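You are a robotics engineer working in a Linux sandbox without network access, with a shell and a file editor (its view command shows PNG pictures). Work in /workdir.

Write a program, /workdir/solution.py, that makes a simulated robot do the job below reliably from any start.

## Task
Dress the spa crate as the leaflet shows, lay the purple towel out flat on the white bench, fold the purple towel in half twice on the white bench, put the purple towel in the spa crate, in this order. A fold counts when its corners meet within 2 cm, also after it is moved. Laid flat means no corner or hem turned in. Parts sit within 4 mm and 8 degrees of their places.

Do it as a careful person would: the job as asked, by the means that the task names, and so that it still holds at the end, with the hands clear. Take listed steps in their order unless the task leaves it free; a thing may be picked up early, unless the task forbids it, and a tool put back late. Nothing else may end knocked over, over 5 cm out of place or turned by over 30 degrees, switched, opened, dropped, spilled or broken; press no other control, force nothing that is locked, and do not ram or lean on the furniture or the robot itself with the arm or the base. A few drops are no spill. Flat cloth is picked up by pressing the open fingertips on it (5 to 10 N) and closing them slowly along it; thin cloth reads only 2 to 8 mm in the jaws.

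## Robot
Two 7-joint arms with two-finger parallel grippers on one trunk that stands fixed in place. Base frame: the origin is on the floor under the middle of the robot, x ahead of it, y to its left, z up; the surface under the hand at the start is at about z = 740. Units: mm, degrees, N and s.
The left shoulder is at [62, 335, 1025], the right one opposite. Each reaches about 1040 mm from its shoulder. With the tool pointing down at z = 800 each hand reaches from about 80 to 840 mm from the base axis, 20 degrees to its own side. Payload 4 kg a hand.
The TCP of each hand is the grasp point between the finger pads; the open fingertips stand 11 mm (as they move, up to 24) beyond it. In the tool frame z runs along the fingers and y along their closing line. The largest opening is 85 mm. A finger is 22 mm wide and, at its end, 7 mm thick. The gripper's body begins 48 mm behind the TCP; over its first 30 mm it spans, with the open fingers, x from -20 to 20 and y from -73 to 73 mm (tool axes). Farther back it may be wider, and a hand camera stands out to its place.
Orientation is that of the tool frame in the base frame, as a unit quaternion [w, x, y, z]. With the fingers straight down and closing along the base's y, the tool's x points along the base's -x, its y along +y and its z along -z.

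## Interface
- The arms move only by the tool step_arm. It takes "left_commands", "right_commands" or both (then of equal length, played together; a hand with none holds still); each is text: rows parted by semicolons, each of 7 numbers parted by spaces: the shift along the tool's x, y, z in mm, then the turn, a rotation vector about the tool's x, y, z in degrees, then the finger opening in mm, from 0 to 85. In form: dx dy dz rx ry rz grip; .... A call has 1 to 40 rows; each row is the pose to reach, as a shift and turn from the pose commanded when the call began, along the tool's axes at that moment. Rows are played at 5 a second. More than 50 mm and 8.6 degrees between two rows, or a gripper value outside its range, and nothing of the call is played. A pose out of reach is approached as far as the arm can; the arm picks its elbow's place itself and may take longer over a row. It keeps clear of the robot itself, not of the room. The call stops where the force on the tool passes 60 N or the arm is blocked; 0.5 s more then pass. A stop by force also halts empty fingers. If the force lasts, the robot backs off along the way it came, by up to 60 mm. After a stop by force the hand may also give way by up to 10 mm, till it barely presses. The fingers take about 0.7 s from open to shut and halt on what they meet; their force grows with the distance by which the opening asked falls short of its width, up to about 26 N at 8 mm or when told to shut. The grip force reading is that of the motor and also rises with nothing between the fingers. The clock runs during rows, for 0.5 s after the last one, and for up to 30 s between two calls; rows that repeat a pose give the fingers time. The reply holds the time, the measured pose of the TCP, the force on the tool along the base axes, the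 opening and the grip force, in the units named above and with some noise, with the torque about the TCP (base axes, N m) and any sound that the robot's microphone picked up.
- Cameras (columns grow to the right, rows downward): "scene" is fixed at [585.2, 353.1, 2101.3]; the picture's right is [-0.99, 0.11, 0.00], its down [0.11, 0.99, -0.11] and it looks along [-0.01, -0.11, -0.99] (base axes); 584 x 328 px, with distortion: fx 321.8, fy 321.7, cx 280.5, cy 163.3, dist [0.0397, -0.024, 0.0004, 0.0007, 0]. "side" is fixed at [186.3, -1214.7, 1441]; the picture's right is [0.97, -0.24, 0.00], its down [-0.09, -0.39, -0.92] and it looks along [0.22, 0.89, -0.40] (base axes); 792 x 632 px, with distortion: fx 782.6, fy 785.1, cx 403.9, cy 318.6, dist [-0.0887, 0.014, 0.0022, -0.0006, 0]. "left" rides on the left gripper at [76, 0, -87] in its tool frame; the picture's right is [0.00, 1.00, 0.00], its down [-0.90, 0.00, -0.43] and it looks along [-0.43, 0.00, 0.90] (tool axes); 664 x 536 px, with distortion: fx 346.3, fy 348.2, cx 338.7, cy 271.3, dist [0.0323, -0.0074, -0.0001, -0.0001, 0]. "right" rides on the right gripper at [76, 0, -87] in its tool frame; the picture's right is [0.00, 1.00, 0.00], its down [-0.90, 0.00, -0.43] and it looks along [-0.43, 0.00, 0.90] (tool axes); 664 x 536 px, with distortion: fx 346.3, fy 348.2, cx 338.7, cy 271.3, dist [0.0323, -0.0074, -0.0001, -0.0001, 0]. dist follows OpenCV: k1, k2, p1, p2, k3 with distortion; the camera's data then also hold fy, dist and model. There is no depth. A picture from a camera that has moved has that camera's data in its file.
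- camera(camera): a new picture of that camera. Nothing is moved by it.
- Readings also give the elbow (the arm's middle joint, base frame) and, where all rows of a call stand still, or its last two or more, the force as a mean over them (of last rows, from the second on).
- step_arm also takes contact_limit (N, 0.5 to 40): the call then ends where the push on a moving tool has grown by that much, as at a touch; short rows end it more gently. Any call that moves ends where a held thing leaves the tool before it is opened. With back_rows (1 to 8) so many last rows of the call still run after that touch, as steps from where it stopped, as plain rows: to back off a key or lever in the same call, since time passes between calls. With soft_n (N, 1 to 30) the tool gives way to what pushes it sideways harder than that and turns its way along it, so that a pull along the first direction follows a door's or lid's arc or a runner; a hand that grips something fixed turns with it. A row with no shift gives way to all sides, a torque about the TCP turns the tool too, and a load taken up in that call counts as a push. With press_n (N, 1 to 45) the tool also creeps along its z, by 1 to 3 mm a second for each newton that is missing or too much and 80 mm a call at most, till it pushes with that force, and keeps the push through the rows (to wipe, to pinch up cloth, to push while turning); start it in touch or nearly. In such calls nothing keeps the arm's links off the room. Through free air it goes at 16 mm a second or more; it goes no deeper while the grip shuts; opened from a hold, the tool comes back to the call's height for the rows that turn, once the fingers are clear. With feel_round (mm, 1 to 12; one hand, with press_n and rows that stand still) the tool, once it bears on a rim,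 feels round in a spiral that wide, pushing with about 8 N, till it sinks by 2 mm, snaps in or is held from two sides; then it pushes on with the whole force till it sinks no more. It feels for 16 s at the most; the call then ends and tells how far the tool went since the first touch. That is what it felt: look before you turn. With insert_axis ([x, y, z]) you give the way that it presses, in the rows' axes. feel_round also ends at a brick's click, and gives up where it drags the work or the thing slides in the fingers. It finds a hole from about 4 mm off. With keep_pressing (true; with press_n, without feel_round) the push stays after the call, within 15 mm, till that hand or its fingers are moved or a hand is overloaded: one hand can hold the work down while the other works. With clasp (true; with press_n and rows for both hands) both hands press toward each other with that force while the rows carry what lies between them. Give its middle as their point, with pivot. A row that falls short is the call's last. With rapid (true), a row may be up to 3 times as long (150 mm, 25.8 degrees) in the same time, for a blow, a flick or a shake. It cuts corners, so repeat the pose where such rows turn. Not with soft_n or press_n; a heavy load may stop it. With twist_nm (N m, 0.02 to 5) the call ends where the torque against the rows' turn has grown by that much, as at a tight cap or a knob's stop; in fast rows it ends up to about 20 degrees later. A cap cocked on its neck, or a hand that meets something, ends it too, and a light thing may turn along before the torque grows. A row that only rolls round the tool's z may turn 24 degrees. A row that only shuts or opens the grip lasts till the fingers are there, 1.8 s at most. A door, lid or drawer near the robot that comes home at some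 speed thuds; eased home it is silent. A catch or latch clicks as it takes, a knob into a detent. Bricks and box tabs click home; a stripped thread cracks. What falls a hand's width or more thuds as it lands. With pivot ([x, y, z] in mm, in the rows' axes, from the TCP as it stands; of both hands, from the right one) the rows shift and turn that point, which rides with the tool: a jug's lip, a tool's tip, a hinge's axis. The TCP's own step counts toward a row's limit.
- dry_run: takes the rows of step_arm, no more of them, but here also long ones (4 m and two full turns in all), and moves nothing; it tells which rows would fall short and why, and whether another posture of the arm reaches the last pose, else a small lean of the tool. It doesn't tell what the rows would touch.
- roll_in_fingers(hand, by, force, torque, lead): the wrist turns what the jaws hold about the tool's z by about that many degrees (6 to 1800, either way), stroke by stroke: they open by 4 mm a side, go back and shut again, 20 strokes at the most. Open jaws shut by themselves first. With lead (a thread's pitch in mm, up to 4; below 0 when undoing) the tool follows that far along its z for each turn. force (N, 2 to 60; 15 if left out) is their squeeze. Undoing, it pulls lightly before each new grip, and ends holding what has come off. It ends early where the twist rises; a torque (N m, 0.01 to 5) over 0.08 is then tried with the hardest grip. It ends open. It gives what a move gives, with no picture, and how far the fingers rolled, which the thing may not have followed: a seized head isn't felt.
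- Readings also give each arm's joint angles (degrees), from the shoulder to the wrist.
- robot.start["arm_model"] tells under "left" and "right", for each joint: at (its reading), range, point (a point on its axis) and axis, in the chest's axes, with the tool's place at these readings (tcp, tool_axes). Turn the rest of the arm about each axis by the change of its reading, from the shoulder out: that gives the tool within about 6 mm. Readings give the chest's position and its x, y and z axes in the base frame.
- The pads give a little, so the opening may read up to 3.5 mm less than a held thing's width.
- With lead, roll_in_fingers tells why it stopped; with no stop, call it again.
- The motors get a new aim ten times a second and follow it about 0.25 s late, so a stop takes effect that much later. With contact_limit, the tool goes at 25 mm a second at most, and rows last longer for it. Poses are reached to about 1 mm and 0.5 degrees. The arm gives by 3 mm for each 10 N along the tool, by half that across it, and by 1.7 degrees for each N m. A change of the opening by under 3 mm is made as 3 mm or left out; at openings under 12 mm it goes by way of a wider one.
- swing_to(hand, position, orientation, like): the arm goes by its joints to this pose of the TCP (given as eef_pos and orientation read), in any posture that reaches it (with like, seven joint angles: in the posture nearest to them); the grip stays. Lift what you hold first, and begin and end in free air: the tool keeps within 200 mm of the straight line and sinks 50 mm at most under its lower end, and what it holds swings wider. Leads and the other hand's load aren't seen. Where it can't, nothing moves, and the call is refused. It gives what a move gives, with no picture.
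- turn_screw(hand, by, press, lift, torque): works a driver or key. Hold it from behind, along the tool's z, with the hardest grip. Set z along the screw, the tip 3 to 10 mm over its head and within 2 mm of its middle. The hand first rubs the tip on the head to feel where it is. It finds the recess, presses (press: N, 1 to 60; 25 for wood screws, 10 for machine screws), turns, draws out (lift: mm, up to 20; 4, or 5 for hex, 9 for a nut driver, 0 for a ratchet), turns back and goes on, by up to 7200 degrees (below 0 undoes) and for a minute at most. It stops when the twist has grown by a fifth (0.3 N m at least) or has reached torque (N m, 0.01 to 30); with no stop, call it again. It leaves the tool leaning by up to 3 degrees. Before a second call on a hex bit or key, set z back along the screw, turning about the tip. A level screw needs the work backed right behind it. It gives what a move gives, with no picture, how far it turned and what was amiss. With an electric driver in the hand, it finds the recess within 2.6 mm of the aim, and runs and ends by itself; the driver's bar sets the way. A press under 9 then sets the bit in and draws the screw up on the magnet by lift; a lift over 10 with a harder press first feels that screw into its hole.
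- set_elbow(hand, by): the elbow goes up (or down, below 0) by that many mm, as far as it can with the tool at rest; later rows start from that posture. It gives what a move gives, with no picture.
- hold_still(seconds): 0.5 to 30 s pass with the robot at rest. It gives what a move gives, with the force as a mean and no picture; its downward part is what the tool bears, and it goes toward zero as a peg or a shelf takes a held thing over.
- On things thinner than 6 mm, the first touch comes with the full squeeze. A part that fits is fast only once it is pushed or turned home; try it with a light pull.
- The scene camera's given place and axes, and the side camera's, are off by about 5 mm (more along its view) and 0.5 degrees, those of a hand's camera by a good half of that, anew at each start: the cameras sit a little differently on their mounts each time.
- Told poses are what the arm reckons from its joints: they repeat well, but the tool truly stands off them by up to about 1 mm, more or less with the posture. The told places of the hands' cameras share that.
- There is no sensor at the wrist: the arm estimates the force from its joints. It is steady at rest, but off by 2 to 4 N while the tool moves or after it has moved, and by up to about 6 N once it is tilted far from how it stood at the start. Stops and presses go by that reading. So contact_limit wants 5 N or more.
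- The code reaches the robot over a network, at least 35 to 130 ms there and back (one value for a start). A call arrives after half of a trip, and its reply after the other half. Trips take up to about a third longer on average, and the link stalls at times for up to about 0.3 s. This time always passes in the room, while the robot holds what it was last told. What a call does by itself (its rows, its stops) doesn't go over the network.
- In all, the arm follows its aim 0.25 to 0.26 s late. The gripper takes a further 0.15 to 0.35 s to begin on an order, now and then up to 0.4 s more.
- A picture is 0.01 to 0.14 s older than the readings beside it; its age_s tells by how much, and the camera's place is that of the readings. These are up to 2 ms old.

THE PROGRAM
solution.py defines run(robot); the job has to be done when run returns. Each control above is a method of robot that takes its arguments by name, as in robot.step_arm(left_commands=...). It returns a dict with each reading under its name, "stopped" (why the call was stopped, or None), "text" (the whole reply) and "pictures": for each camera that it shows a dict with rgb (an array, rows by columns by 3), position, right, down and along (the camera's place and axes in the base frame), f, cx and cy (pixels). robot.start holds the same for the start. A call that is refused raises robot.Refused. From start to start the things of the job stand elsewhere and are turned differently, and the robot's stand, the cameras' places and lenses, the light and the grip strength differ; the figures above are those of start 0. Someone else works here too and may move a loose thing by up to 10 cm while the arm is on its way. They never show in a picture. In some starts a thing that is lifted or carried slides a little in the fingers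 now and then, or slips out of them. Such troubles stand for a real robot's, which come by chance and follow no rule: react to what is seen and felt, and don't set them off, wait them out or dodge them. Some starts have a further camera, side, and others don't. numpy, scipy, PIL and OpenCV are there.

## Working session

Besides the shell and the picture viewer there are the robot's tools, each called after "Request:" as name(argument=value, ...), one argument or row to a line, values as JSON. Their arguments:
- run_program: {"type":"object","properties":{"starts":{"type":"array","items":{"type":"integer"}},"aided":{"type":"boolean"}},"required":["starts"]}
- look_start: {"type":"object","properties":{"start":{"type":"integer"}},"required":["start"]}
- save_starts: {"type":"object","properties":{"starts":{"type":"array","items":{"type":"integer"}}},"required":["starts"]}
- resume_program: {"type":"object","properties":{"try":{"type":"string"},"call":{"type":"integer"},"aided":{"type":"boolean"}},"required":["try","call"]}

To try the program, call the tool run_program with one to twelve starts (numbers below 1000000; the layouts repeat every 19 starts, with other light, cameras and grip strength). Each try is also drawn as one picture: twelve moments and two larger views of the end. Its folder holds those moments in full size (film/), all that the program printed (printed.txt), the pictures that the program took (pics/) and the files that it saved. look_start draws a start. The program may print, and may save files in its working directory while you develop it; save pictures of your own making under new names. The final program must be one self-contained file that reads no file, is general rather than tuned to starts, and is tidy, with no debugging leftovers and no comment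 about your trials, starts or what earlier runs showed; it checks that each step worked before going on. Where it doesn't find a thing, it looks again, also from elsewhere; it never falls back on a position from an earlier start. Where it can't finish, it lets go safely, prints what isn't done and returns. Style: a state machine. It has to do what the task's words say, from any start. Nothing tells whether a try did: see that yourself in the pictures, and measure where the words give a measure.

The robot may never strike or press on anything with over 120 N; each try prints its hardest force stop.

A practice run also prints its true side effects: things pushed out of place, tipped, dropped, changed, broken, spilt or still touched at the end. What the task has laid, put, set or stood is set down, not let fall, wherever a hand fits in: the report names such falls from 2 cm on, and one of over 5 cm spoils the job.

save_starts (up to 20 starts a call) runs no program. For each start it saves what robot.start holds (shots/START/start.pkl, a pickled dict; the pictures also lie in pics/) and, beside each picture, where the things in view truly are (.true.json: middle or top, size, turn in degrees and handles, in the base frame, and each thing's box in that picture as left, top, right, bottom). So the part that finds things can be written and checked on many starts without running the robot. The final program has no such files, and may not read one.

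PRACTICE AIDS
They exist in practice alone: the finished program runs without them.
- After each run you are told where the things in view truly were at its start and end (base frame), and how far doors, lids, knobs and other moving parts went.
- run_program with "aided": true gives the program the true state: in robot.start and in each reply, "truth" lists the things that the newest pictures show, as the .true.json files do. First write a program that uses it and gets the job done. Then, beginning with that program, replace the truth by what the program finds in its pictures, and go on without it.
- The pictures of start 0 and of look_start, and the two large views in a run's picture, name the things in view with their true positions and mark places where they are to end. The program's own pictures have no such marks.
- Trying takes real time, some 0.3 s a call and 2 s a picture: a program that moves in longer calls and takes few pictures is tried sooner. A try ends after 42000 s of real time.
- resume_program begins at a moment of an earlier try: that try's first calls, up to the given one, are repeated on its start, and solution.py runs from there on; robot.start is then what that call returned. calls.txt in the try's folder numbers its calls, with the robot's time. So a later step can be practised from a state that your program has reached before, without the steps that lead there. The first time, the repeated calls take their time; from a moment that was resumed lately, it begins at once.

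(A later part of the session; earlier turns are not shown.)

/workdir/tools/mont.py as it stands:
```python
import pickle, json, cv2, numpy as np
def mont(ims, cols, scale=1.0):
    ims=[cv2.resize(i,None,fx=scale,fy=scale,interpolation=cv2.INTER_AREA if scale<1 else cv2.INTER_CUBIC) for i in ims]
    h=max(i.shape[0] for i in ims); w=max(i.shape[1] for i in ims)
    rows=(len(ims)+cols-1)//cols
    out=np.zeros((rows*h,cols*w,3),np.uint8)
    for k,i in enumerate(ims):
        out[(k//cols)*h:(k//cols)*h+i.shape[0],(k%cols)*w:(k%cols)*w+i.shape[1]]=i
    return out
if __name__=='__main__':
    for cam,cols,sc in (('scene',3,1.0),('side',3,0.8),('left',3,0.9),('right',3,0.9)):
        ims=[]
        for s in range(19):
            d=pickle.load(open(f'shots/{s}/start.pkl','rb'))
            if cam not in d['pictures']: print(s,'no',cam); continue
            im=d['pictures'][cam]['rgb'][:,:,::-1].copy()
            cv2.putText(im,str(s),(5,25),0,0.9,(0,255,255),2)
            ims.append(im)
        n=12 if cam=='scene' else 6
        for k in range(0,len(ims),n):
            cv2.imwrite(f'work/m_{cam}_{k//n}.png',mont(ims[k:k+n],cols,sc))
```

```bash
cd /workdir; cat src/e_towel.py
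```

```text
# ---------------------------------------------------------------- the towel as it shows

LONG, SHORT = 418.0, 273.0
DIAGONAL = np.hypot(LONG, SHORT)
CLOTH_Z = BENCH_Z + 3
BITE = 37.0


@dataclass
class Tip:
    """A corner of an outline: its place, the ways in which the outline leaves it, and how much of its point is missing."""
    place: np.ndarray
    arms: np.ndarray
    blunt: float

    @property
    def angle(self):
        return angle_between(*self.arms)

    @property
    def inward(self):
        return unit(self.arms.sum(0))

    @property
    def flaw(self):
        """Below 1 for the clean right angle of a corner that lies flat."""
        return max(abs(self.angle - 90) / 20, self.blunt / 7)

    def arm(self, way):
        return self.arms[np.argmax(self.arms @ way)]


class Outline:
    """What all the views agree on of the towel's outline at a height."""

    def __init__(self, views, z=CLOTH_Z):
        self.views, self.area, self.tips, self.whole = views, 0.0, [], False
        coarse = Grid((150, -450), (1000, 820), 5.0)
        mask, _ = self.draw(coarse, views, z)
        if mask.sum() < 20:
            return
        grid = Grid(coarse.xy[mask].min(0) - 20, coarse.xy[mask].max(0) + 20, 1.0)
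        mask, seen = self.draw(grid, views, z)
        self.grid, self.depth = grid, ndimage.distance_transform_edt(mask) - ndimage.distance_transform_edt(~mask)
        rim = max(cv2.findContours(mask.astype(np.uint8), cv2.RETR_EXTERNAL, cv2.CHAIN_APPROX_NONE)[0], key=len)[:, 0, ::-1]
        length = np.cumsum(norm(rim - np.roll(rim, 1, 0)))
        marks = np.arange(0.0, length[-1])
        cut = np.interp(marks, length, ndimage.binary_dilation(~seen, iterations=4)[tuple(rim.T)]) > 0
        rim = grid.place(np.stack([np.interp(marks, length, column) for column in rim.T], -1))
        self.rim = np.column_stack([rim, np.full(len(rim), BENCH_Z)])
        self.area, self.middle, self.whole = float(mask.sum()), at(grid.xy[mask].mean(0), BENCH_Z), cut.mean() < 0.004
        ahead, behind = (np.roll(self.rim, k, 0) - self.rim for k in (-28, 28))
        angle = angle_between(ahead, behind)
        angle[sample(mask, grid.index(self.rim + (ahead + behind) / 4)[:, ::-1]) < 0.5] = 180
        sharpest = (angle < 135) & (angle == ndimage.minimum_filter1d(angle, 45, mode="wrap"))
        sharpest &= ~ndimage.maximum_filter1d(cut, 50, mode="wrap")
        self.tips = [self.tip_at(k) for k in np.flatnonzero(sharpest & ~np.roll(sharpest, 1))]

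    @staticmethod
    def draw(grid, views, z):
        shown = np.array([grid.draw(view, ~view.hidden, z) > 0.9 for view in views])
        purple = np.array([grid.draw(view, view.mask("purple"), z) > 0.5 for view in views])
        return largest(ndimage.binary_opening((purple | ~shown).all(0) & shown.any(0))), shown.any(0)

    def tip_at(self, index):
        middles, arms = [], []
        for side in (1, -1):
            points = self.rim[(index + side * np.arange(7, 40)) % len(self.rim)]
            way = np.linalg.svd(points - points.mean(0))[2][0]
            middles.append(points.mean(0))
            arms.append(way * np.sign(way @ (points[-1] - points[0])))
        along = np.linalg.lstsq(np.array([arms[0], -arms[1]]).T, middles[1] - middles[0], rcond=None)[0][0]
        point = middles[0] + along * arms[0]
        blunt = norm(self.rim - point).min()
        return Tip(point if blunt < 4 else self.rim[index], np.array(arms), blunt)

    def mismatch(self, view, place):
        """The share of the surroundings of a place in which a later view shows otherwise."""
        grid = Grid(place[:2] - 45, place[:2] + 45, 2.0)
        depth = sample(self.depth, self.grid.index(grid.xy)[..., ::-1], -20)
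        clear = (grid.draw(view, ~view.hidden, CLOTH_Z) > 0.9) & ((depth > 6) | (depth < -14))
        wrong = (grid.draw(view, view.mask("purple"), CLOTH_Z) > 0.5) != (depth > 0)
        return max(wrong[part].sum() / (part.sum() + 30) for part in (clear & (depth > 0), clear & (depth < 0)))

    def tip_near(self, place, within):
        tip = min(self.tips, key=lambda tip: norm((tip.place - place)[:2]), default=None)
        return tip if tip and norm((tip.place - place)[:2]) < within else None

    @cached_property
    def box(self):
        """The smallest box round it: its frame, with y along the longer side and x away from the robot, and its size."""
        middle, size, angle = cv2.minAreaRect(self.rim[:, :2].astype(np.float32))
        return Pose(at(middle, BENCH_Z), turn(UP, wrap(angle + 90 * (size[0] > size[1]), 180))), np.sort(size)

    def corners(self):
        """The tips in the box's corners: near right, near left, far right, far left; None if one is missing."""
        frame, size = self.box
        tips = [self.tip_near(frame.apply(at(np.multiply(way, size) / 2, 0)), 60) for way in product((-1, 1), (-1, 1))]
        return tips if all(tips) else None

    def is_flat(self):
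        """Whether the whole towel shows, with four clean corners."""
        tips = self.corners()
        if not tips or self.area < 0.975 * LONG * SHORT or max(tip.flaw for tip in tips) > 1:
            return False
        sides = [(0, 1, LONG), (2, 3, LONG), (0, 2, SHORT), (1, 3, SHORT)]
        return all(norm(tips[i].place - tips[j].place) > 0.96 * length for i, j, length in sides)

    def is_folded(self, folds):
        """Whether it has the shape of the towel after so many folds."""
        size = self.box[1]
        return bool(self.corners()) and size[0] < 175 and (390 < size[1] < 450 if folds == 1 else 190 < size[1] < 260)

    def hem_hidden(self, start, end):
        """The share of the way between two tips along which no edge can be followed in the pictures."""
        way = unit(end - start)
        along, across = np.arange(25.0, norm(end - start) - 25, 2.5), np.arange(-44.0, 45)
        points = start + along[:, None, None] * way + across[:, None] * np.cross(UP, way) + 6 * UP
        strips = [sample(view.tones["light"], view.project(points)) for view in self.views]
        steps = np.max([np.abs(ndimage.gaussian_filter(strip, (1.5, 1), order=(0, 1))) for strip in strips], axis=0)
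        missed = ends = np.where(np.abs(across) < 16, 0, np.inf)
        for row in steps:
            missed = ndimage.minimum_filter1d(missed, 3) + (row < 0.025)
        return (missed + ends).min() / len(steps)

    def long_edge(self):
        """The two tips most likely to be the ends of a long hem that lies on top, and the doubt about them (below 2: little)."""
        best = (None, np.inf)
        for pair in combinations(self.tips, 2):
            way = pair[1].place - pair[0].place
            if not LONG - 70 < norm(way) < LONG + 30:
                continue
            ends = sorted(min(max(tip.flaw, angle_between(tip.arm(side * way), side * way) / 20), 2.2 + (tip.angle > 100))
                          for tip, side in zip(pair, (1, -1)))
            doubt = ends[0] + 0.4 * ends[1] + max(norm(way) - LONG - 6, (LONG - norm(way)) / 2.5, 0) / 12
            doubt += 6 * max(self.hem_hidden(pair[0].place, pair[1].place) - 0.05, 0)
            best = min(best, (pair, doubt), key=lambda option: option[1])
        return best


def hanging_tips(view, under):
    """The lines of sight to the points that hang down from a towel held over a place."""
    mask = largest(ndimage.binary_opening(view.mask("purple")))
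    if mask.sum() < 300:
        return []
    rim = max(cv2.findContours(mask.astype(np.uint8), cv2.RETR_EXTERNAL, cv2.CHAIN_APPROX_NONE)[0], key=len)[:, 0]
    lines, facing = view.rays(rim), unit(at(under - view.pose.p, 0))
    slope = ndimage.gaussian_filter1d(lines[:, 2] / np.maximum(lines @ facing, 0.05), 2, mode="wrap")
    tips = (slope == ndimage.minimum_filter1d(slope, 41, mode="wrap")) & (sample(ndimage.binary_dilation(view.hidden, iterations=2), rim) < 0.5)
    return lines[tips]


def lowest_point(views, under):
    """The lowest point of a hanging towel on which two views agree, or None."""
    eyes, points = [view.pose.p for view in views], []
    for lines in product(*[hanging_tips(view, under) for view in views]):
        across = [np.eye(3) - np.outer(line, line) for line in lines]
        point = np.linalg.lstsq(sum(across), sum(part @ eye for part, eye in zip(across, eyes)), rcond=None)[0]
        miss = 2 * norm(across[0] @ (point - eyes[0]))
        if miss < 15 and norm((point - under)[:2]) < 140 and under[2] - DIAGONAL - 25 < point[2] < under[2] - SHORT + 30:
            points.append((point[2] + 2 * miss, point))
    return min(points, key=lambda option: option[0], default=(0, None))[1]


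# ---------------------------------------------------------------- handling cloth

def finger_pose(point, axes, opening=0.0):
    """The tool's pose with the middle of the fingertips over the point and their lowest edge at its height."""
    drop = 11 * np.abs(axes[..., 2, 0]) + (opening / 2 + 5) * np.abs(axes[..., 2, 1])
    return Pose(point + drop[..., None] * UP - tip_reach(opening) * axes[..., 2], axes)


def cloth_axes(side, lean, swing):
    """As tool_axes; then the fingertips are swung along a level vector, by its length in degrees."""
    return from_rotvec(np.cross(swing, UP)) @ tool_axes(side, lean)


def comfort(arm, tools, opening, solids):
    """Zero for poses that the arm reaches with ease and with room to spare, else less."""
    room = clearance(tools, opening, solids)
    return 2 * np.minimum(arm.ease(tools) - 16, 0) + 1.5 * np.minimum(room - 14, 0) + 10 * np.minimum(room - 4, 0)


def carry_pose(arm, solids, point, side, swing=0 * UP, opening=0.0, like=None):
    """The pose that holds cloth at a point, leaning no more than reach and room ask for, and its merit."""
    lean, roll = np.array(list(product(np.arange(-30.0, 66, 5), np.arange(-30.0, 31, 5)))).T
    axes = cloth_axes(side, lean, swing + roll[:, None] * heading(side + 90))
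    tools = finger_pose(point, axes)
    merit = comfort(arm, tools, opening, solids) - 0.12 * np.abs(lean) - 0.2 * np.abs(roll)
    if like:
        merit -= 0.1 * angle_between(axes[..., 2], like.R[:, 2])
    return tools[merit.argmax()], merit.max()


@dataclass
class Pinch:
    """One finger presses on the spot; the other comes in along the bench and turns the cloth's edge up against it.

    On a stack of layers the hand rolls as it shuts, up to `roll`, so that the pressing finger stays at the height `rest`."""
    spot: np.ndarray
    outward: np.ndarray
    opening: float
    side: float
    rest: float
    roll: float
    lean: float = 0.0
    merit: float = 0.0

    def tool(self, opening):
        roll = min(np.arcsin(min(self.rest / (opening + 5), 1)), np.radians(self.roll))
        axes = cloth_axes(self.side, self.lean, -np.degrees(roll) * self.outward)
        return finger_pose(self.spot + self.outward * np.cos(roll) * opening / 2, axes, opening)


PINCH_LEANS = np.arange(-25.0, 51, 5)


def plan_pinch(arm, solids, spot, outward, opening, rest=0.0, turns=(0,), later=()):
    """The best pinch, given the places (point, outward way) to which it will be carried."""
    options = []
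    for twist, flank in product(turns, (90, -90)):
        way = turn(UP, twist) @ outward
        side = bearing(way) + flank
        carried = sum(carry_pose(arm, solids, point, bearing(onward) + flank)[1] for point, onward in later)
        for roll in (28, 22, 16) if rest else (0,):
            pinch = Pinch(spot, way, opening, side, rest, roll, PINCH_LEANS)
            wide = pinch.tool(opening)
            stages = (wide, opening), (wide.moved(75 * UP), opening), (pinch.tool(14), 14)
            merit = np.min([comfort(arm, tools, width, solids) for tools, width in stages], axis=0)
            wrist = arm.solve(wide)[0][:, 6]
            merit += 0.5 * carried - 0.25 * np.abs(PINCH_LEANS) - 0.3 * abs(twist) - 0.02 * np.abs(wrist) - 0.3 * (28 - roll) * bool(rest)
            for _, onward in later:
                merit -= np.maximum(np.abs(wrist - arm.sign[6] * wrap(bearing(onward) - bearing(way))) - 155, 0)
            options.append(replace(pinch, lean=PINCH_LEANS[merit.argmax()], merit=merit.max()))
    return max(options, key=lambda pinch: pinch.merit)


def plan_peek(arm, solids, eye, target):
    """A pose of the tool that has its camera at the eye, facing the target as well as reach and room allow."""
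    side, lean = np.array(list(product(np.arange(-180.0, 180, 15), np.arange(-30.0, 41, 5)))).T
    axes = tool_axes(side, lean)
    tools = Pose(eye - axes @ CAMERA_PLACE, axes)
    merit = comfort(arm, tools, 85, solids) - 0.5 * angle_between(axes @ GAZE, target - eye) - 0.1 * np.abs(lean)
    return tools[merit.argmax()]


def lay_path(depth):
    """How far behind their last place and how high the hands pass as they trail a hanging cloth out on the bench."""
    return np.array([(depth + 95, depth + 25), (depth + 25, depth - 15), (depth - 35, depth - 50), (45, 32), (0, 4)])


def plan_lay(arms, scene, corners):
    """Where to lay a cloth down, so that it lies free and the hands get at its corners.

    Gives a frame with its y along the held line, toward the left hand, and its x into the cloth.
    The corners are given in that frame: near right, far right, far left, near left."""
    depth, along = np.vstack([np.linspace(a, b, 5)[:-1] for a, b in zip(corners, np.roll(corners, -1, 0))]).T
    path, things = lay_path(depth.max()), scene.things()
    shape = np.vstack([np.stack([back + np.maximum(depth - height, 0), along, np.maximum(height - depth, 0)], -1)
                       for back, height in path[[1, 2, 4]]])
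    x, y, yaw = np.array(list(product(np.arange(235.0, 520, 14), np.arange(430.0, 660, 7), np.arange(-63.0, 31, 7)))).T
    frames = Pose(np.stack([x, y, np.full(len(x), BENCH_Z)], -1), turn(UP, yaw))
    lying = frames.apply(shape[shape[:, 2] < 10])
    margin = np.minimum(lying[..., 0] - 220, 780 - lying[..., 1]).min(1)
    frames, margin = frames[margin > 0], margin[margin > 0]
    hands = frames.apply([(path[0, 0], side * along.max(), path[0, 1] + up) for side in (-1, 1) for up in (0, 100)])
    room = np.min([np.minimum(solid.distance(frames.apply(shape)).min(1) - 12, solid.distance(hands).min(1) - 60)
                   for solid in things], axis=0)
    reach = norm((hands[:, 0] - arms["right"].shoulder)[:, :2])
    merit = sum(np.minimum(3 * gap, 0.3 * np.minimum(gap, 40) + 25) for gap in (room, margin))
    close = norm((frames.apply([(-30, along.max() - 25, 0)])[:, 0] - arms["left"].shoulder)[:, :2])
    merit -= 0.15 * np.maximum(reach - 900, 0) + 0.25 * np.abs(frames.yaw) + 0.3 * np.maximum(390 - close, 0)
    best = np.argsort(-merit)[:300]
    frames, merit = frames[best], merit[best]
    for hand, corner, flanks in (("right", corners[0], [90]), ("right", corners[1], [90]), ("left", corners[3], [90, -90])):
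        spots = frames.apply([at(corner + 30 * unit(corners.mean(0) - corner), 0)])
        tools = [finger_pose(spots, tool_axes(frames.yaw[:, None] + flank, PINCH_LEANS), 38) for flank in flanks]
        merit += np.max([comfort(arms[hand], tool, 38, [*SURROUNDINGS, *things]) - 0.25 * np.abs(PINCH_LEANS) for tool in tools], axis=(0, 2))
    return frames[merit.argmax()]
```

```bash
cd /workdir; cat src/x_dbg.py; cat tools/lf; cat src/f_rig.py
```

```text
import time as _time, json as _json, traceback as _tb
_LOG = open('log.txt', 'a')
np.set_printoptions(suppress=True, linewidth=200, precision=1)
def log(*a, **k):
    print(*a, file=_LOG, flush=True)
T0 = _time.time()
KNOWN = {}; LOOKS = []; CALLS = [0]
NAMES = {'jar': 'bath salts jar', 'bottle': 'citrus lotion bottle', 'candle': 'red votive candle', 'soap': 'guest soap', 'bow': 'yellow clip bow'}
def body(t):
    x = heading(t['yaw']); a = np.radians(t['tilt'])
    z = np.cos(a) * UP + np.sin(a) * heading(t['yaw'] - 90)
    return Pose(t['centre'], np.stack([x, np.cross(z, x), z], -1))
class Spy:
    def __init__(self, robot):
        self._r = robot; self.start = robot.start; self.Refused = robot.Refused; self.learn(robot.start); self.t = 0
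    def learn(self, r):
        for t in r.get('truth', []):
            if 'centre' in t: KNOWN[t['name']] = t
    def __getattr__(self, name):
        def call(**k):
            CALLS[0] += 1
            try: r = getattr(self._r, name)(**k)
            except self.Refused as e: log('    REFUSED', name, str(e)[:150]); raise
            self.learn(r); self.t = r.get('time', self.t); text = r.get('text', '')
            flags = [w for w in ('out of reach', 'leant', 'left the tool', 'heard') if w in text]
            if (r.get('stopped') or flags) and name != 'set_elbow':
                hands = [h for h in HANDS if h + '_commands' in k or k.get('hand') == h]
                log('    #%d %s' % (CALLS[0], name), (r.get('stopped') or '').replace('stopped in ', '').replace('the force on the tool changed', 'touch')[:42], flags, [l for l in text.split('\n') if 'heard' in l or 'leant' in l][:1], *[(h[0], r[h + '_eef_pos'], r[h + '_force'], r[h + '_opening']) for h in hands])
            if 'left_elbow' in r and norm(np.array(r['left_elbow']) - (-221, 418, 1436)) < 240: log('    elbow #%d' % CALLS[0], r['left_elbow'], r['left_eef_pos'])
            if name == 'swing_to' and self.t > 14: log('    #%d' % CALLS[0], name, k.get('hand'))
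            return r
        return call
_look = Rig.look
def look(self, camera):
    v = _look(self, camera); v.n = CALLS[0]
    m = self.mount.get(camera, Pose())
    LOOKS.append(dict(n=v.n, camera=camera, opening=v.opening, mount=[m.p.tolist(), m.R.tolist()], truth=dict(KNOWN)))
    _json.dump(LOOKS, open('looks.json', 'w'))
    return v
Rig.look = look
def err(part, pose):
    t = KNOWN.get(NAMES[part.name])
    if not t or pose is None: return 'none' if pose is None else str(pose.p)
    B = body(t); return 'err %s dz %.0f dx %.0f' % (pose.p - B.p, angle_between(pose.R[:, 2], B.R[:, 2]), 0 if part.round else angle_between(pose.R[:, 0], B.R[:, 0]))
_follow = follow_part
def follow_part(part, view, pose, *a, **k):
    r = _follow(part, view, pose, *a, **k)
    log('    follow #%d' % view.n, part.name, 'from', err(part, pose), '->', err(part, r)); return r
_pose_part = pose_part
def pose_part(part, patches):
    r = _pose_part(part, patches); t = KNOWN.get(NAMES[part.name])
    bad = t and (norm(r[0].p - t['centre']) > 4 or angle_between(r[0].R[:, 2], body(t).R[:, 2]) > 8)
    if bad and r[1] and len(patches) > 1 or part is getattr(JOB[0], 'part', None): log('    pose', [p.view.n for p in patches], part.name, err(part, r[0]), r[1], 'BAD' if bad else '')
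    return r
_fit_crate = fit_crate
def fit_crate(views, crate, calibrate=False, covers=None):
    r = _fit_crate(views, crate, calibrate, covers); t = KNOWN.get('spa crate')
    if len(views) == 3 or (not calibrate and (r[2] < 0.75 * r[3] or r[2] < 70 or t and norm(r[0].p[:2] - t['centre'][:2]) > 2)):
        log('    crate', [v.n for v in views], 'err', (r[0].p - t['centre'])[:2] if t else r[0].p, 'share %d/%d' % r[2:], *(['mount', r[1].p] if calibrate else []))
    return r
JOB = [None]
def drive(job, state, limit=520):
    JOB[0] = job
    try:
        while state and job.rig.robot.t < limit:
            extra = ''
            if state.__name__ == 'take':
                t = job.transfer; a = job.scene.loose[job.part] @ t.grasp
                extra = '%s merit %.0f seat %s lean %.0f open %.0f hold %s %s' % (t.hand, t.merit, t.to_seat, angle_between(a.R[:, 2], -UP), t.take_opening, t.grasp.p, '' if t.to_seat else t.goal.p)
            if state.__name__ not in ('choose_part', 'plan', 'study', 'let_down', 'hold_up'):
                log('%s #%d t=%.0f real=%.0f' % (state.__name__, CALLS[0], job.rig.robot.t, _time.time() - T0), getattr(getattr(job, 'part', None), 'name', ''), extra)
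            try: state = state()
            except Lost:
                log('  LOST at', [l.strip().split(', ', 1)[1] for l in _tb.format_exc().splitlines() if 'File' in l][1:], [job.rig.opening(h) for h in HANDS]); state = job.let_down
    except Exception:
        log(''.join(_tb.format_exc().splitlines(True)[-6:]))
def dress_report():
    c = KNOWN.get('spa crate')
    if not c: return
    C = Pose(at(c['centre'], 740), turn(UP, c['yaw']))
    for p in PARTS:
        t = KNOWN.get(NAMES[p.name])
        if t: d = (C @ p.seat()).inv() @ body(t); log('RESULT', p.name, d.p, 'tilt', t['tilt'], '' if p.round else 'yaw %.0f' % wrap(d.yaw, 360 if p is BOW else 180))

import os as _os
import re as _re
_m = _re.search(r'(\d+)_start(\d+)', _os.getcwd()); RUN, START = (int(_m.group(1)), int(_m.group(2))) if _m else (0, 1)
def tcorners():
    t = KNOWN.get('purple towel'); return np.array(t['own_corners']) if t else np.zeros((4, 3))
def tw():
    t = KNOWN.get('purple towel')
    return 'T %s open %.2f top %.0f' % (' '.join('%d,%d,%d' % (c[0], c[1], c[2] - 740) for c in t['own_corners']), t['lies_open'], t['top_z'] - 740) if t else ''
def gaps():
    k = tcorners(); return 'gaps ' + ' '.join('%d%d:%.0f' % (i, j, norm((k[i] - k[j])[:2])) for i, j in combinations(range(4), 2) if norm(k[i] - k[j]) < 90)
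LAYERS = [0, 1, 2, 3]
def pack_frame(o):
    F = o.box[0]; q = F.inv().apply(tcorners()).mean(0)
    return F.R[:, 0] * np.sign(q[0]), F.R[:, 1] * (np.sign(q[1]) if abs(q[1]) > 40 else 1)
def offsets(o):
    k = tcorners()[LAYERS]; x, y = pack_frame(o); f = lambda d, s=1: '%+.0f,%+.0f' % (d @ x, s * d @ y)
    if norm(k[0] - k[3]) > 200: return 'STRIP far %s near %s z %s' % (f(k[1] - k[0]), f(k[2] - k[3], -1), k[:, 2] - 740)
    return 'PACK %.0f  %s z %s' % (max(norm((a - b)[:2]) for a in k for b in k), ' '.join(f(c - k[0]) for c in k[1:]), k[:, 2] - 740)
def peeks(job, o):
    x, y = pack_frame(o); c = tcorners().mean(0); ns = []
    for dx, dy, dz in ((10, 10, 230), (150, 20, 180), (70, 80, 190)):
        goal = plan_peek(job.rig.arms['left'], job.obstacles(), c + dx * x + dy * y + dz * UP, c)
        if comfort(job.rig.arms['left'], goal, 85, job.obstacles()) < -6: ns.append(0); continue
        job.rig.travel({'left': goal}, 900, job.scene.solids(), 85)
        ns.append(job.rig.look('left').n)
    log('    peeks', ns)
def which(p):
    k = tcorners(); d = norm((k - p)[:, :2] if p[2] < 760 else k - p); return 'c%d@%.0f' % (d.argmin(), d.min())
PEEK = False
_see = TowelHands.see_towel
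def see_towel(self):
    o = _see(self); pair, d = o.long_edge()
    if not self.folds and o.is_flat(): LAYERS[:] = [norm(tcorners() - o.corners()[i].place).argmin() for i in (3, 1, 0, 2)]
    log('  see #%d a%.3f box %s' % (CALLS[0], o.area / LONG / SHORT, o.box[1].round()), *([offsets(o)] if self.folds else ['doubt %.1f' % d, [which(t.place) for t in pair or ()], tw()]))
    if PEEK and self.folds == 2 and o.is_folded(2): peeks(self, o)
    return o
TowelHands.see_towel = see_towel
_pinch = TowelHands.pinch
def pinch(self, pinches, **k):
    text = ['%s %s %s lean %.0f/%.0f m%.0f' % (h[0], p.spot[:2].round(), which(p.spot), p.lean, p.roll, p.merit) for h, p in pinches.items()]; self.pressed = None
    try: _pinch(self, pinches, **k)
    finally: log('  pinch #%d' % CALLS[0], text, self.pressed, [self.rig.opening(h) for h in pinches])
TowelHands.pinch = pinch
_mis = Outline.mismatch
def mismatch(self, view, place):
    m = _mis(self, view, place)
    if m > 0.1: log('    mismatch #%d %.2f' % (view.n, m))
    return m
Outline.mismatch = mismatch
_lowest = lowest_point
def lowest_point(views, top):
    r = _lowest(views, top); k = tcorners(); k = k[k[:, 2].argmin()]; log('    lowest #%d' % CALLS[0], k, 'err', None if r is None else (r - k).round()); return r
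_release = TowelHands.release
def release(self, ways, *a, **k):
    log('  release #%d' % CALLS[0], [(h[0], self.held_point(h).round(), self.rig.opening(h), self.rig.force(h).round()) for h in ways]); _release(self, ways, *a, **k)
TowelHands.release = release
_plan_lay = plan_lay
def plan_lay(*a):
    f = _plan_lay(*a); log('  lay at', f.p[:2], '%.0f' % f.yaw); return f
def towel_only(job):
    def start():
        job.survey(); sc = job.scene
        job.towel_place, sc.towel, sc.loose = sc.towel.pose.p, None, {}
        sc.seated = {p: p.seat() for p in PARTS}; job.check_job = None
        return job.study
    return start
#!/usr/bin/env python3
"""lf run starts... : one line of steps, and the fold results"""
import sys,re
for s in sys.argv[2:]:
    out='== %s '%s; prev=''
    for l in open('/workdir/runs/%s_start%s/log.txt'%(sys.argv[1],s)):
        l=l.strip(); m=re.search(r'see #(\d+) a(\S+) box \[(.*?)\] (.*)',l)
        if m:
            r=re.sub(r' +',' ',m.group(4).replace('.',''))
            out+=(' %s%s #%s [%s]'%('' , r, m.group(1), m.group(3).replace('.',''))) if r[:4] in('STRI','PACK') else ' %.2f'%float(m.group(2))
        elif re.match(r'(hang|spread|fetch|fold_lengthwise|fold_across|stow|check_job|turn_to_towel) #',l):
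            w=l.split()[0]; prev=w; out+={'hang':' H','spread':' S','fetch':'\n  F','fold_lengthwise':' @%s\n  1:'%re.search(r't=(\d+)',l).group(1),'fold_across':'\n  2:','stow':'\n  3:','check_job':' OK','turn_to_towel':' t%s'%re.search(r't=(\d+)',l).group(1)}[w]
        elif l.startswith('pinch') and prev in('fold_lengthwise','fold_across','stow'): out+=' '+' '.join(re.findall(r'lean (\S+ m\S+?)\'',l))+' '+l[l.rindex('['):]
        elif l.startswith('release') and prev in('fold_across','stow'): out+='>'+re.search(r'\]\), ([\d.]+),',l).group(1)
        elif l.startswith('LOST'): out+=' LOST(%s)'%','.join(re.findall(r'in (\w+)',l))
        elif l.startswith('TUNE'): out+=' {%s}'%l[5:]
        elif 'leant' in l: out+=' LEANT'
        elif 'blocked' in l: out+=' BLOCKED'
        elif re.match(r'\w*(Error|GiveUp)',l): out+=' '+l[:90]
    print(out)


# ---------------------------------------------------------------- moving

PARKS = {"left": Pose((430, 540, 1100), tool_axes(10, 12)), "right": Pose((440, -370, 1100), tool_axes(15, 12))}


class Rig:
    """The robot's controls in terms of poses in the base frame."""

    def __init__(self, robot):
        self.robot = robot
        self.reading = dict(robot.start)
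        chest = np.array(robot.start["chest position"], float)
        self.arms = {hand: Arm(robot.start["arm_model"][hand], chest) for hand in HANDS}
        self.grip = {hand: min(85.0, self.opening(hand)) for hand in HANDS}
        self.mount = {hand: Pose() for hand in HANDS}
        self.fell_short = False

    def pose(self, hand):
        w, x, y, z = self.reading[hand + "_orientation"]
        return Pose(self.reading[hand + "_eef_pos"], Rotation.from_quat([x, y, z, w]).as_matrix())

    def opening(self, hand):
        return self.reading[hand + "_opening"]

    def force(self, hand):
        return np.array(self.reading[hand + "_force"], float)

    def joints(self, hand):
        return np.array(self.reading[hand + "_joint angles"], float)

    def swivel(self, hand):
        angles = np.arange(-120.0, 121.0, 3.0)
        elbows = [self.arms[hand].solve(self.pose(hand), angle)[2] for angle in angles]
        return angles[np.argmin(norm(np.array(elbows) - self.reading[hand + "_elbow"]))]

    def look(self, camera):
        picture = self.robot.camera(camera=camera)["pictures"][camera]
        if camera not in HANDS:
            return View(picture)
        return View(picture, self.mount[camera], self.pose(camera), self.opening(camera))

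    def note(self, reply):
        self.reading.update(reply)
        return reply["stopped"]

    def play(self, rows, **options):
        """Plays {hand: [(pose, opening), ...]}; gives the reason of a stop, or None."""
        count = max(len(track) for track in rows.values())
        origin = {hand: self.pose(hand) for hand in rows}
        for first in range(0, count, 40):
            commands = {}
            for hand, track in rows.items():
                track = (track + track[-1:] * count)[first:min(count, first + 40)]
                back = origin[hand].inv()
                steps = [(back @ pose, grip) for pose, grip in track]
                commands[hand + "_commands"] = "; ".join(
                    " ".join("%.2f" % v for v in (*step.p, *rotvec(step.R), grip)) for step, grip in steps)
                origin[hand], self.grip[hand] = track[-1]
            stopped = self.note(self.robot.step_arm(**commands, **options))
            self.fell_short = "out of reach" in self.reading["text"]
            if stopped or self.fell_short:
                return stopped or "out of reach"
        return None

    def track(self, hand, poses, grip=None, step=45.0, swing=8.0, start=None):
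        """Rows that lead through the poses, each of at most `step` mm and `swing` degrees."""
        grip = self.grip[hand] if grip is None else grip
        rows, last = [], start or self.pose(hand)
        for pose in poses:
            count = int(np.ceil(max(norm(pose.p - last.p) / step, norm(rotvec(last.R.T @ pose.R)) / swing, 1e-6)))
            rows += [(between(last, pose, k / count), grip) for k in range(1, count + 1)]
            last = pose
        return rows

    def move(self, hand, *poses, grip=None, step=45.0, swing=8.0, rest=0, **options):
        rows = self.track(hand, poses, grip, step, swing)
        return self.play({hand: rows + rows[-1:] * rest}, **options)

    def together(self, paths, step=25.0, **options):
        """Leads the hands through {hand: [pose, ...]}, so that they reach their poses at the same times."""
        rows, last = {hand: [] for hand in paths}, {hand: self.pose(hand) for hand in paths}
        for leg in zip(*paths.values()):
            count = max(len(self.track(hand, [pose], step=step, start=last[hand])) for hand, pose in zip(paths, leg))
            for hand, pose in zip(paths, leg):
                rows[hand] += [(between(last[hand], pose, k / count), self.grip[hand]) for k in range(1, count + 1)]
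                last[hand] = pose
        return self.play(rows, **options)

    def shift(self, hand, by, **options):
        return self.move(hand, self.pose(hand).moved(by), **options)

    def set_grip(self, hand, grip, rows=1, **options):
        """Takes the fingers to an opening, evenly over so many rows."""
        here = self.pose(hand)
        widths = np.linspace(min(85.0, self.opening(hand)), grip, rows + 1)[1:]
        return self.play({hand: [(here, max(0.0, width)) for width in widths]}, **options)

    def sweep(self, hand, start, goal, solids):
        """Poses from start to goal, by the roll and the detour that keep the joints free and the hand clear."""
        arm, axis = self.arms[hand], np.cross(start.R[:, 2], goal.R[:, 2])
        lean = unit(axis) * angle_between(start.R[:, 2], goal.R[:, 2])
        roll = rotvec((from_rotvec(lean) @ start.R).T @ goal.R)[2]
        middle = (start.p + goal.p) / 2
        outward = unit(at(middle - arm.shoulder, 0))
        inward = (at(arm.shoulder + 520 * outward, middle[2]) - middle) * 0.7
        upright = np.cross(unit(start.R[:, 2] + goal.R[:, 2]), unit(0.4 * outward - UP)) * 57
        options = []
        for whole, bulge, swing in product((roll, roll - 360 * np.sign(roll)), (0 * UP, inward), (0 * UP, upright)):
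            count = int(np.ceil(max((norm(goal.p - start.p) + 2 * norm(bulge)) / 45,
                                    (np.hypot(norm(lean), whole) + 2 * norm(swing)) / 8, 1e-6)))
            share = np.linspace(0, 1, count + 1)[:, None]
            arc = np.sin(np.pi * share)
            path = Pose(start.p + share * (goal.p - start.p) + arc * bulge,
                        from_rotvec(arc * swing) @ from_rotvec(share * lean) @ start.R @ from_rotvec(share * whole * UP))
            last = np.unwrap(arm.solve(path)[0][:, 6], period=360)
            last += 360 * np.round((self.joints(hand)[6] - last[0]) / 360)
            ease = np.minimum(arm.ease(path), 160 - np.abs(last))[count // 6:]
            room = clearance(path, self.grip[hand], solids)
            options.append((min(ease.min(), 14) + 3 * min(room.min(), 15) - 0.15 * count, path))
        path = max(options, key=lambda option: option[0])[1]
        return [path[k] for k in range(1, len(path.p))]

    def route(self, hand, goal, height, solids, grip=None, step=45.0):
        """Rows up to a height, across and down to the goal."""
        here = self.pose(hand)
        start, end = here.at_height(max(here.p[2], height)), goal.at_height(max(goal.p[2], height))
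        poses = [start] * int(start.p[2] > here.p[2] + 1) + self.sweep(hand, start, end, solids)
        return self.track(hand, poses + [goal] * int(end.p[2] > goal.p[2] + 1), grip, step + 0.1, 8.1)

    def swing(self, hand, goal):
        """Goes by the joints into the usual posture, elbow up; tells whether it did."""
        x, y, z, w = Rotation.from_matrix(goal.R).as_quat().tolist()
        try:
            return not self.note(self.robot.swing_to(hand=hand, position=goal.p.tolist(), orientation=[w, x, y, z],
                                                     like=self.arms[hand].solve(goal)[0].tolist()))
        except self.robot.Refused:
            return False

    def travel(self, goals, height, solids, grip=None, step=45.0):
        """Takes each hand to its goal over everything lower than the height; tells whether they got there."""
        for hand in goals:
            if abs(self.swivel(hand)) > 20 and self.pose(hand).p[2] > BENCH_Z + 90:
                self.note(self.robot.set_elbow(hand=hand, by=200))
        stopped = self.play({hand: self.route(hand, goal, height, solids, grip, step) for hand, goal in goals.items()})
        if self.fell_short:
            for hand, goal in goals.items():
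                if not self.is_at(hand, goal):
                    self.move(hand, self.pose(hand).at_height(max(self.pose(hand).p[2], 1020)))
                    self.swing(hand, PARKS[hand])
                    stopped = self.play({hand: self.route(hand, goal, height, solids, grip, step)})
        return (not stopped or self.fell_short) and all(self.is_at(hand, goal) for hand, goal in goals.items())

    def is_at(self, hand, goal):
        miss = goal.inv() @ self.pose(hand)
        return norm(miss.p) < 6 and norm(rotvec(miss.R)) < 3
```

```bash
cd /workdir; cat src/g_dress.py
```

```text
# ---------------------------------------------------------------- the job: looking round

class GiveUp(Exception):
    """A step has failed too often."""


class Lookout:
    """Keeps the scene up to date with the hands' cameras."""

    def __init__(self, robot):
        self.rig, self.scene, self.tries = Rig(robot), Scene(), Counter()

    def count(self, what, limit):
        self.tries[what] += 1
        if self.tries[what] > limit:
            raise GiveUp("%s failed %d times" % (what, limit))

    def park(self, *hands):
        goals = {hand: PARKS[hand] for hand in hands if not self.rig.is_at(hand, PARKS[hand])}
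        if goals:
            self.rig.travel(goals, 1000, self.scene.solids())

    def go(self, hand, goal, height=CLEAR_Z + 35, **options):
        """Takes one hand to a pose, with the other out of its way."""
        self.park(*set(HANDS) - {hand})
        return self.rig.travel({hand: goal}, height, self.scene.solids(), **options)

    def view(self, hand, target, distance, slant, unlike=(), rolled=False, grip=85):
        goal = plan_view(self.rig.arms[hand], self.scene, target, distance, slant, self.rig.pose(hand),
                         [] if rolled else [view.pose.p for view in unlike], [view.tool for view in unlike] * rolled)
        self.go(hand, goal, grip=grip)
        return self.rig.look(hand)

    def barred(self, view):
        """The pixels where no part is to be sought: off the bench, on the leaflet's drawings, on the crate's label."""
        barred = view.hidden | ~view.cover(box_corners((198, -400, BENCH_Z), (978, 780, BENCH_Z + 70)))
        barred |= view.cover(self.scene.leaflet.apply(on_leaflet([(-215, 15), (215, 15), (215, 300), (-215, 300)])))
        return barred

    def covers(self, view, held=()):
        """The pixels where the crate may be hidden."""
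        solids = [solid for part in PARTS if self.scene.place_of(part) for solid in part_solids(part, self.scene.place_of(part))]
        towel = ndimage.binary_dilation(ndimage.binary_opening(view.mask("purple"), iterations=2), iterations=6)
        return np.any([view.hidden, towel] + [view.cover(solid.corners(), 2) for solid in [*solids, *held]], axis=0)

    def find_crate(self, views):
        crate, score = locate(views, CRATE_MARKS, np.arange(0.0, 360, 4))
        if score > 1.4:
            self.scene.crate = crate
        return score > 1.4

    def follow_crate(self, view, held=()):
        """Fits the crate to a view, where it stood or else wherever it now shows; tells whether it fits."""
        known = self.scene.crate
        for anew in (False, True):
            if not anew or self.find_crate([view, self.rig.look("scene")]):
                crate, _, agreed, shown = fit_crate([view], self.scene.crate, covers=[self.covers(view, held)])
                if agreed > max(45, 0.7 * shown):
                    self.scene.crate = crate
                    return True
        self.scene.crate = known
        return False

    def crate_has_moved(self, view, held=()):
        crate, _, agreed, shown = fit_crate([view], self.scene.crate, covers=[self.covers(view, held)])
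        return shown > 70 and (agreed < 0.4 * shown or agreed > 0.75 * shown and norm(crate.p - self.scene.crate.p) > 7)

    def watch_crate(self, hand, held=lambda: (), grip=85):
        """Looks at the whole crate until its edges fit; gives that view."""
        views = []
        for _ in range(5):
            views.append(self.view(hand, self.scene.crate.p, 370, 10, views[-2:], rolled=True, grip=grip))
            if self.follow_crate(views[-1], held()):
                return views[-1]
        raise GiveUp("the crate's edges don't show")

    def calibrate(self, hand):
        """Finds how the hand's camera sits on its mount, from three views of the crate with the wrist rolled."""
        views = []
        for _ in range(8):
            views = views[-2:] + [self.view(hand, self.scene.crate.p, 400, 16, views[-2:], rolled=True)]
            self.find_crate(views[-1:])
            crate, mount, agreed, shown = fit_crate(views, self.scene.crate, calibrate=True)
            if len(views) == 3 and agreed > max(200, 0.75 * shown):
                self.scene.crate, self.rig.mount[hand] = crate, mount
                for view in views:
                    view.pose = view.told @ mount
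                return views
        raise GiveUp("the crate's edges don't show")

    def find_parts(self, views):
        """Notes the loose parts that the views show, and gives those that two of them agree on."""
        barred, sure = [self.barred(view) for view in views], []
        for part in (part for part in PARTS if part not in self.scene.seated):
            patches = [patch for patch in map(Patch.find, views, [part] * len(views), barred) if patch]
            patches.sort(key=lambda patch: -patch.area * (1.2 - patch.cut.mean()))
            patches = [patch for patch in patches if norm(patch.place - patches[0].place) < 90][:3]
            if len(patches) > 1 or patches and part not in self.scene.loose:
                pose, fits = pose_part(part, patches)
                if len(patches) > 1 and fits:
                    sure.append(part)
                if part in sure or part not in self.scene.loose:
                    self.scene.loose[part] = pose
        return sure

    def find_fixtures(self, views):
        """Notes the leaflet, the board and the towel's heap, to keep clear of them."""
        scene, grid = self.scene, Grid((200, -400), (980, 780), 5.0)
        scene.leaflet = locate(views, LEAFLET_MARKS, np.arange(-135.0, -44, 3))[0]
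        scene.board = locate(views, BOARD_MARKS, np.arange(-180.0, 0, 3))[0]
        heap = np.sum([grid.draw(view, view.mask("purple"), BENCH_Z + 20) for view in views], 0) > 0.6
        if heap.any():
            middle, size, angle = cv2.minAreaRect(grid.xy[largest(heap)].astype(np.float32))
            scene.towel = Solid(Pose(at(middle, BENCH_Z), turn(UP, angle)), (size[0] / 2, size[1] / 2, 25))


# ---------------------------------------------------------------- the job: dressing the crate

class Dresser(Lookout):
    """The states that dress the crate. Each state gives the next."""

    def survey(self):
        rig = self.rig
        rig.play({hand: rig.track(hand, [rig.pose(hand).at_height(max(rig.pose(hand).p[2], 1100))], 85) for hand in HANDS})
        self.park(*HANDS)
        for hand in HANDS:
            rig.swing(hand, PARKS[hand])
        views = [rig.look(camera) for camera in ("scene", *HANDS)]
        self.find_fixtures(views)
        while not self.find_crate(views):
            self.count("finding the crate", 3)
            views.append(self.view("right", at((550, 100), BENCH_Z), 550, 20, views[3:]))
        views += self.calibrate("left")
        near = self.calibrate("right")
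        for _ in range(2):
            near.append(self.view("right", at((560, -150), BENCH_Z), 520, 36, near[3:]))
        self.find_fixtures(views[:1] + views[-3:] + near)
        self.find_parts(near)
        return self.choose_part

    def choose_part(self):
        self.part = next((part for part in PARTS if part not in self.scene.seated), None)
        return self.inspect if self.part else self.turn_to_towel

    def search(self):
        """Looks the bench over, piece by piece, for a part that is not where it was."""
        self.count("finding the " + self.part.name, 6)
        last = self.scene.loose.pop(self.part, self.rig.pose("right")).p
        places = lattice((400, 720), (-200, 120, 440), BENCH_Z)
        for place in [at(np.clip(last[:2], (350, -280), (800, 600)), BENCH_Z), *places[np.argsort(norm(places - last))]]:
            hand, views = "left" if place[1] > 250 else "right", []
            for _ in range(2):
                views.append(self.view(hand, place, 480, 34, views))
            self.find_parts(views)
            if self.part in self.scene.loose:
                return self.inspect
        raise GiveUp("the %s is nowhere to be seen" % self.part.name)

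    def inspect(self):
        """Looks at the part from two sides, or more."""
        if self.part not in self.scene.loose:
            return self.search
        views = []
        for _ in range(4):
            place = self.scene.loose[self.part].p
            views.append(self.view("left" if place[1] > 250 else "right", place, 310, 38, views[-3:]))
            if len(views) > 1 and self.part in self.find_parts(views[-3:]):
                return self.plan
        return self.search

    def plan(self):
        """Chooses a grasp that leads to the seat, or else to a better place; failing both, moves a neighbour away."""
        scene, part = self.scene, self.part
        self.count("placing the " + part.name, 10)
        given = (self.rig.arms, scene, part, scene.loose[part])
        wanted = part is next(other for other in PARTS if other not in scene.seated)
        if part is BOW:
            wanted &= min(solid.distance(scene.loose[part].p) for solid in scene.things(part)) > 40
        self.transfer = plan_seating(*given) if wanted else None
        if not self.transfer or self.transfer.merit < 150:
            staging = plan_staging(*given)
            if not self.transfer or staging and staging.merit > self.transfer.merit + 15 * self.tries["placing the " + part.name]:
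                self.transfer = staging
        if self.transfer:
            return self.take
        others = [other for other in scene.loose if other is not part and norm(scene.loose[other].p - scene.loose[part].p) < 130]
        self.part = min(others, key=lambda other: norm(scene.loose[other].p - scene.loose[part].p)
                        + 50 * self.tries["placing the " + other.name], default=part)
        return self.inspect

    def take(self):
        rig, part, transfer, hand = self.rig, self.part, self.transfer, self.transfer.hand
        pose = self.scene.loose[part]
        if not self.go(hand, (pose @ transfer.grasp).at_height(CLEAR_Z + 35), grip=85):
            return self.inspect
        seen = follow_part(part, rig.look(hand), pose, (3, 3, 0.7, 1, 1, 2))
        if not seen or norm(seen.p - pose.p) > 6:
            return self.inspect
        self.taken_from = tool = pose @ transfer.grasp
        top = max(solid.corners()[:, 2].max() for solid in part_solids(part, pose))
        rig.move(hand, tool.at_height(min(top + 32, CLEAR_Z + 35)), grip=transfer.take_opening, step=30, rest=1)
        if rig.move(hand, tool, step=5, contact_limit=8) and rig.pose(hand).p[2] > tool.p[2] + 5:
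            rig.move(hand, rig.pose(hand).at_height(CLEAR_Z + 35), step=25)
            return self.inspect
        self.in_hand = rig.pose(hand).inv() @ pose
        self.in_hand = self.in_hand.moved(-self.in_hand.p * [0, 1, 0])
        rig.set_grip(hand, 56 if part is BOW else transfer.width - 12, rows=4)
        if part is BOW:
            rig.set_grip(hand, 0)
        self.carry_z = CLEAR_Z + norm(self.in_hand.apply(box_corners(-part.half, part.half))).max()
        self.dropped = False
        if self.holds():
            rig.move(hand, rig.pose(hand).moved(20 * UP), rig.pose(hand).at_height(self.carry_z), step=20)
        if not self.holds():
            return self.recover
        del self.scene.loose[part]
        return self.bring_to_seat if transfer.to_seat else self.set_down

    def holds(self):
        width = self.transfer.width
        least = 30 if self.part is BOW else width - 6
        self.dropped |= "left the tool" in self.rig.reading["text"] or not least < self.rig.opening(self.transfer.hand) < width + 5
        return not self.dropped

    def let_go(self, opening):
        rig, hand = self.rig, self.transfer.hand
        rig.set_grip(hand, opening, rows=3)
        rig.move(hand, rig.pose(hand), rig.pose(hand).moved(25 * UP), step=10)
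        rig.move(hand, rig.pose(hand).at_height(max(rig.pose(hand).p[2], CLEAR_Z + 40)), step=30)

    def recover(self):
        """The part is not in the fingers: it is sought under the hand first."""
        tool = self.rig.pose(self.transfer.hand)
        self.let_go(min(85, self.rig.opening(self.transfer.hand) + 16))
        self.scene.loose[self.part] = Pose(at(tool.p, BENCH_Z + 25))
        return self.search

    def lower(self, tool):
        """Sets the part down at a tool pose and lets go."""
        rig, hand = self.rig, self.transfer.hand
        self.go(hand, tool.at_height(self.carry_z), self.carry_z, step=35)
        if self.holds():
            rig.move(hand, tool.moved(30 * UP), step=25, rest=1)
        if self.holds():
            rig.move(hand, tool, step=4, contact_limit=6)
        if not self.holds():
            return self.recover
        self.scene.loose[self.part] = rig.pose(hand) @ self.in_hand
        self.let_go(self.transfer.leave_opening)
        return self.choose_part

    def set_down(self):
        return self.lower(self.transfer.goal @ self.in_hand.inv())

    def put_back(self):
        hand = self.transfer.hand
        self.rig.move(hand, self.rig.pose(hand).at_height(self.carry_z), step=20)
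        return self.lower(self.taken_from)

    def seat_tool(self):
        return self.scene.crate @ self.transfer.goal @ self.in_hand.inv()

    def held_solids(self):
        return part_solids(self.part, self.rig.pose(self.transfer.hand) @ self.in_hand)

    def see_bow_in_hand(self, view):
        """The soft bow creeps along the fingers as they squeeze it: notes where it now sits."""
        squeeze = min(1.0, (view.opening + 0.5) / 79)
        seen = follow_part(BOW, view, view.tool @ self.in_hand, (0.05, 0.5, 2, 0.05, 0.05, 0.5), view.tool.R, squeeze)
        if seen:
            self.in_hand = Pose((view.tool.inv() @ seen).p * [1, 0, 1], self.in_hand.R)

    def bring_to_seat(self):
        """Looks at the crate with the part in hand, and goes over the seat."""
        rig, hand = self.rig, self.transfer.hand
        for _ in range(2):
            self.watch_crate(hand, self.held_solids, None)
            there = self.holds() and self.go(hand, self.seat_tool().at_height(self.carry_z), self.carry_z, step=35)
            if not self.holds():
                return self.recover
            if there and not self.crate_has_moved(rig.look(hand), self.held_solids()):
                break
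        return self.seat if there else self.put_back

    def seat(self):
        """Lowers the part into its pocket, or the bow's clip onto the wall, trying to either side if it is held up."""
        rig, hand, bow = self.rig, self.transfer.hand, self.part is BOW
        mouth = 13 if bow else INSERT_TOP - POCKET_FLOOR
        if bow:
            offsets = np.outer((0, 1, -1, 2, -2, 3, -3), 1.5 * self.scene.crate.R[:, 1])
        else:
            ways = heading(bearing(rig.pose(hand).R[:, 1]) + np.array([0, 90, 270, 0, 180, 90, 270]))
            offsets = np.array([0, 2.3, 2.3, 2.5, 2.5, 4.6, 4.6])[:, None] * ways
        rig.move(hand, self.seat_tool().at_height(self.carry_z), step=10)
        if rig.move(hand, self.seat_tool().moved((mouth + 10) * UP), step=5, contact_limit=10):
            return self.put_back if self.holds() else self.recover
        if bow:
            self.see_bow_in_hand(rig.look(hand))
        for offset in offsets:
            tool = self.seat_tool().moved(offset)
            rig.move(hand, tool.moved((mouth + 6) * UP), step=5, rest=1)
            rig.move(hand, tool.moved(-4 * UP), step=2.5, contact_limit=14 if bow else 7)
            if not self.holds():
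                return self.recover
            if rig.pose(hand).p[2] < tool.p[2] + 4:
                self.scene.seated[self.part] = self.transfer.goal
                self.let_go(self.transfer.leave_opening)
                return self.check_part
            rig.move(hand, rig.pose(hand).at_height(tool.p[2] + mouth + 6), step=5)
        return self.put_back

    def sits(self, part, views):
        """Whether the views show the part in its place."""
        pose = self.scene.place_of(part)
        patches = [patch for patch in (Patch.near(view, part, pose) for view in views) if patch]
        if part is BOW and patches:
            seen, cost = fit_patches(part, patches, pose, (3, 2, 3, 4, 4, 3))
            return cost < 45 and norm(seen.p - pose.p) < 4 and norm(rotvec(pose.R.T @ seen.R)) < 8
        return bool(patches) and all(patch.lies_on(part, pose) for patch in patches)

    def confirm(self, part, hand, views):
        """Adds views until they show the part in its place; if three more don't, it counts as loose again."""
        for more in range(4):
            if more:
                views.append(self.view(hand, self.scene.place_of(part).p, 280, 35, views[-2:]))
            if len(views) > 1 and self.sits(part, views[-2:]):
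                return True
        self.scene.loose[part] = self.scene.crate @ self.scene.seated.pop(part)
        return False

    def check_part(self):
        self.confirm(self.part, self.transfer.hand, [self.watch_crate(self.transfer.hand)])
        return self.choose_part
```

```bash
cd /workdir; tail -12 runs/021_start10/log.txt | cut -c1-260; ls runs/021_start10/pics | tail -12; cat tools/lk.py; cat tools/common.py
```

```text
spread #74 t=187 real=1047  
  lay at [305. 479.] -7
  pinch #80 ['l [295. 663.] c2@40 lean 0/0 m-11', 'r [285. 294.] c1@41 lean 0/0 m-3'] [(7, 3.7), (7, 3.1)] [7.8, 3.7]
  release #84 [('l', array([328., 666., 754.]), 4.0, array([0., 2., 0.])), ('r', array([284., 293., 752.]), 3.1, array([ 1.,  1., -0.]))]
    outline = self.see_towel()
  File "solution.py", line 2159, in see_towel
    o = _see(self); pair, d = o.long_edge()
  File "solution.py", line 1732, in see_towel
    raise GiveUp("the towel doesn't show")
<run_path>.GiveUp: the towel doesn't show

END t=237 T 538,245,3 263,279,6 310,690,3 585,659,6 open 1.00 top 8 gaps 
114_left.json
114_left.png
116_left.json
116_left.png
119_left.json
119_left.png
121_left.json
121_left.png
123_left.json
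123_left.png
125_left.json
125_left.png
#!/usr/bin/env python3
"""lk.py cols scale run:n,n,n ..."""
exec(open('/workdir/tools/common.py').read())
ims=[]
for a in sys.argv[3:]:
    run,ns=a.split(':')
    for n in ns.split(','):
        v=look(run,int(n)); ims.append(label(bgr(v),run.split('start')[1]+' #'+n))
cv2.imwrite('/workdir/work/a.png',mont(ims,int(sys.argv[1]),float(sys.argv[2])))
import pickle, json, glob, sys, os, time
sys.path.insert(0,'/workdir/tools')
from mont import mont
for _f in sorted(glob.glob('/workdir/src/[a-w]_*.py')):
    exec(compile(open(_f).read(), _f, 'exec'))
def load(png,opening=85.,mount=Pose()):
    d=json.load(open(png[:-4]+'.json')); d['rgb']=cv2.imread(png)[...,::-1]
    v=View(d,mount,None,opening); v.name=png
    if png[:-4].endswith(('left','right')):
        a=np.radians(25.5); Rc=np.array([[0,1,0],[-np.cos(a),0,-np.sin(a)],[-np.sin(a),0,np.cos(a)]]).T
        v.tool=v.told@Pose([76,0,-87],Rc).inv()
    return v
def truth(s):
    T={}
    for f in glob.glob(f'/workdir/shots/{s%19}/pics/*.true.json')+glob.glob(f'/workdir/shots/{s%19+19}/pics/*.true.json'):
        for th in json.load(open(f))['things']: T.setdefault(th['name']+('_top' if 'top' in th else ''),th)
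    return T
def body(t):
    x = heading(t['yaw']); a = np.radians(t['tilt'])
    z = np.cos(a) * UP + np.sin(a) * heading(t['yaw'] - 90)
    return Pose(t['centre'], np.stack([x, np.cross(z, x), z], -1))
def flat(t): return Pose(at(t['centre'],740),turn(UP,t['yaw']))
def bgr(v): return v.rgb[...,::-1].copy()
np.set_printoptions(suppress=True,linewidth=170,precision=2)

if os.path.exists('/workdir/work/a.png'): os.remove('/workdir/work/a.png')

def looks(run):
    d=glob.glob(f'/workdir/runs/{run}')[0]; L=json.load(open(d+'/looks.json'))
    F=[f for f in sorted(glob.glob(d+'/pics/*.png'),key=lambda f:int(os.path.basename(f).split('_')[0])) if not os.path.basename(f).startswith('000')][-len(L):]
    return {l['n']:(l,f) for l,f in zip(L,F)}
_LK={}
def look(run,n):
    if run not in _LK: _LK[run]=looks(run)
    l,f=_LK[run][n]; v=load(f,l['opening'],Pose(*l['mount'])); v.truth=l['truth']; v.n=n; v.camera=l['camera']; return v
def label(im,text):
    cv2.putText(im,text,(5,22),0,0.7,(0,255,255),2); return im
```

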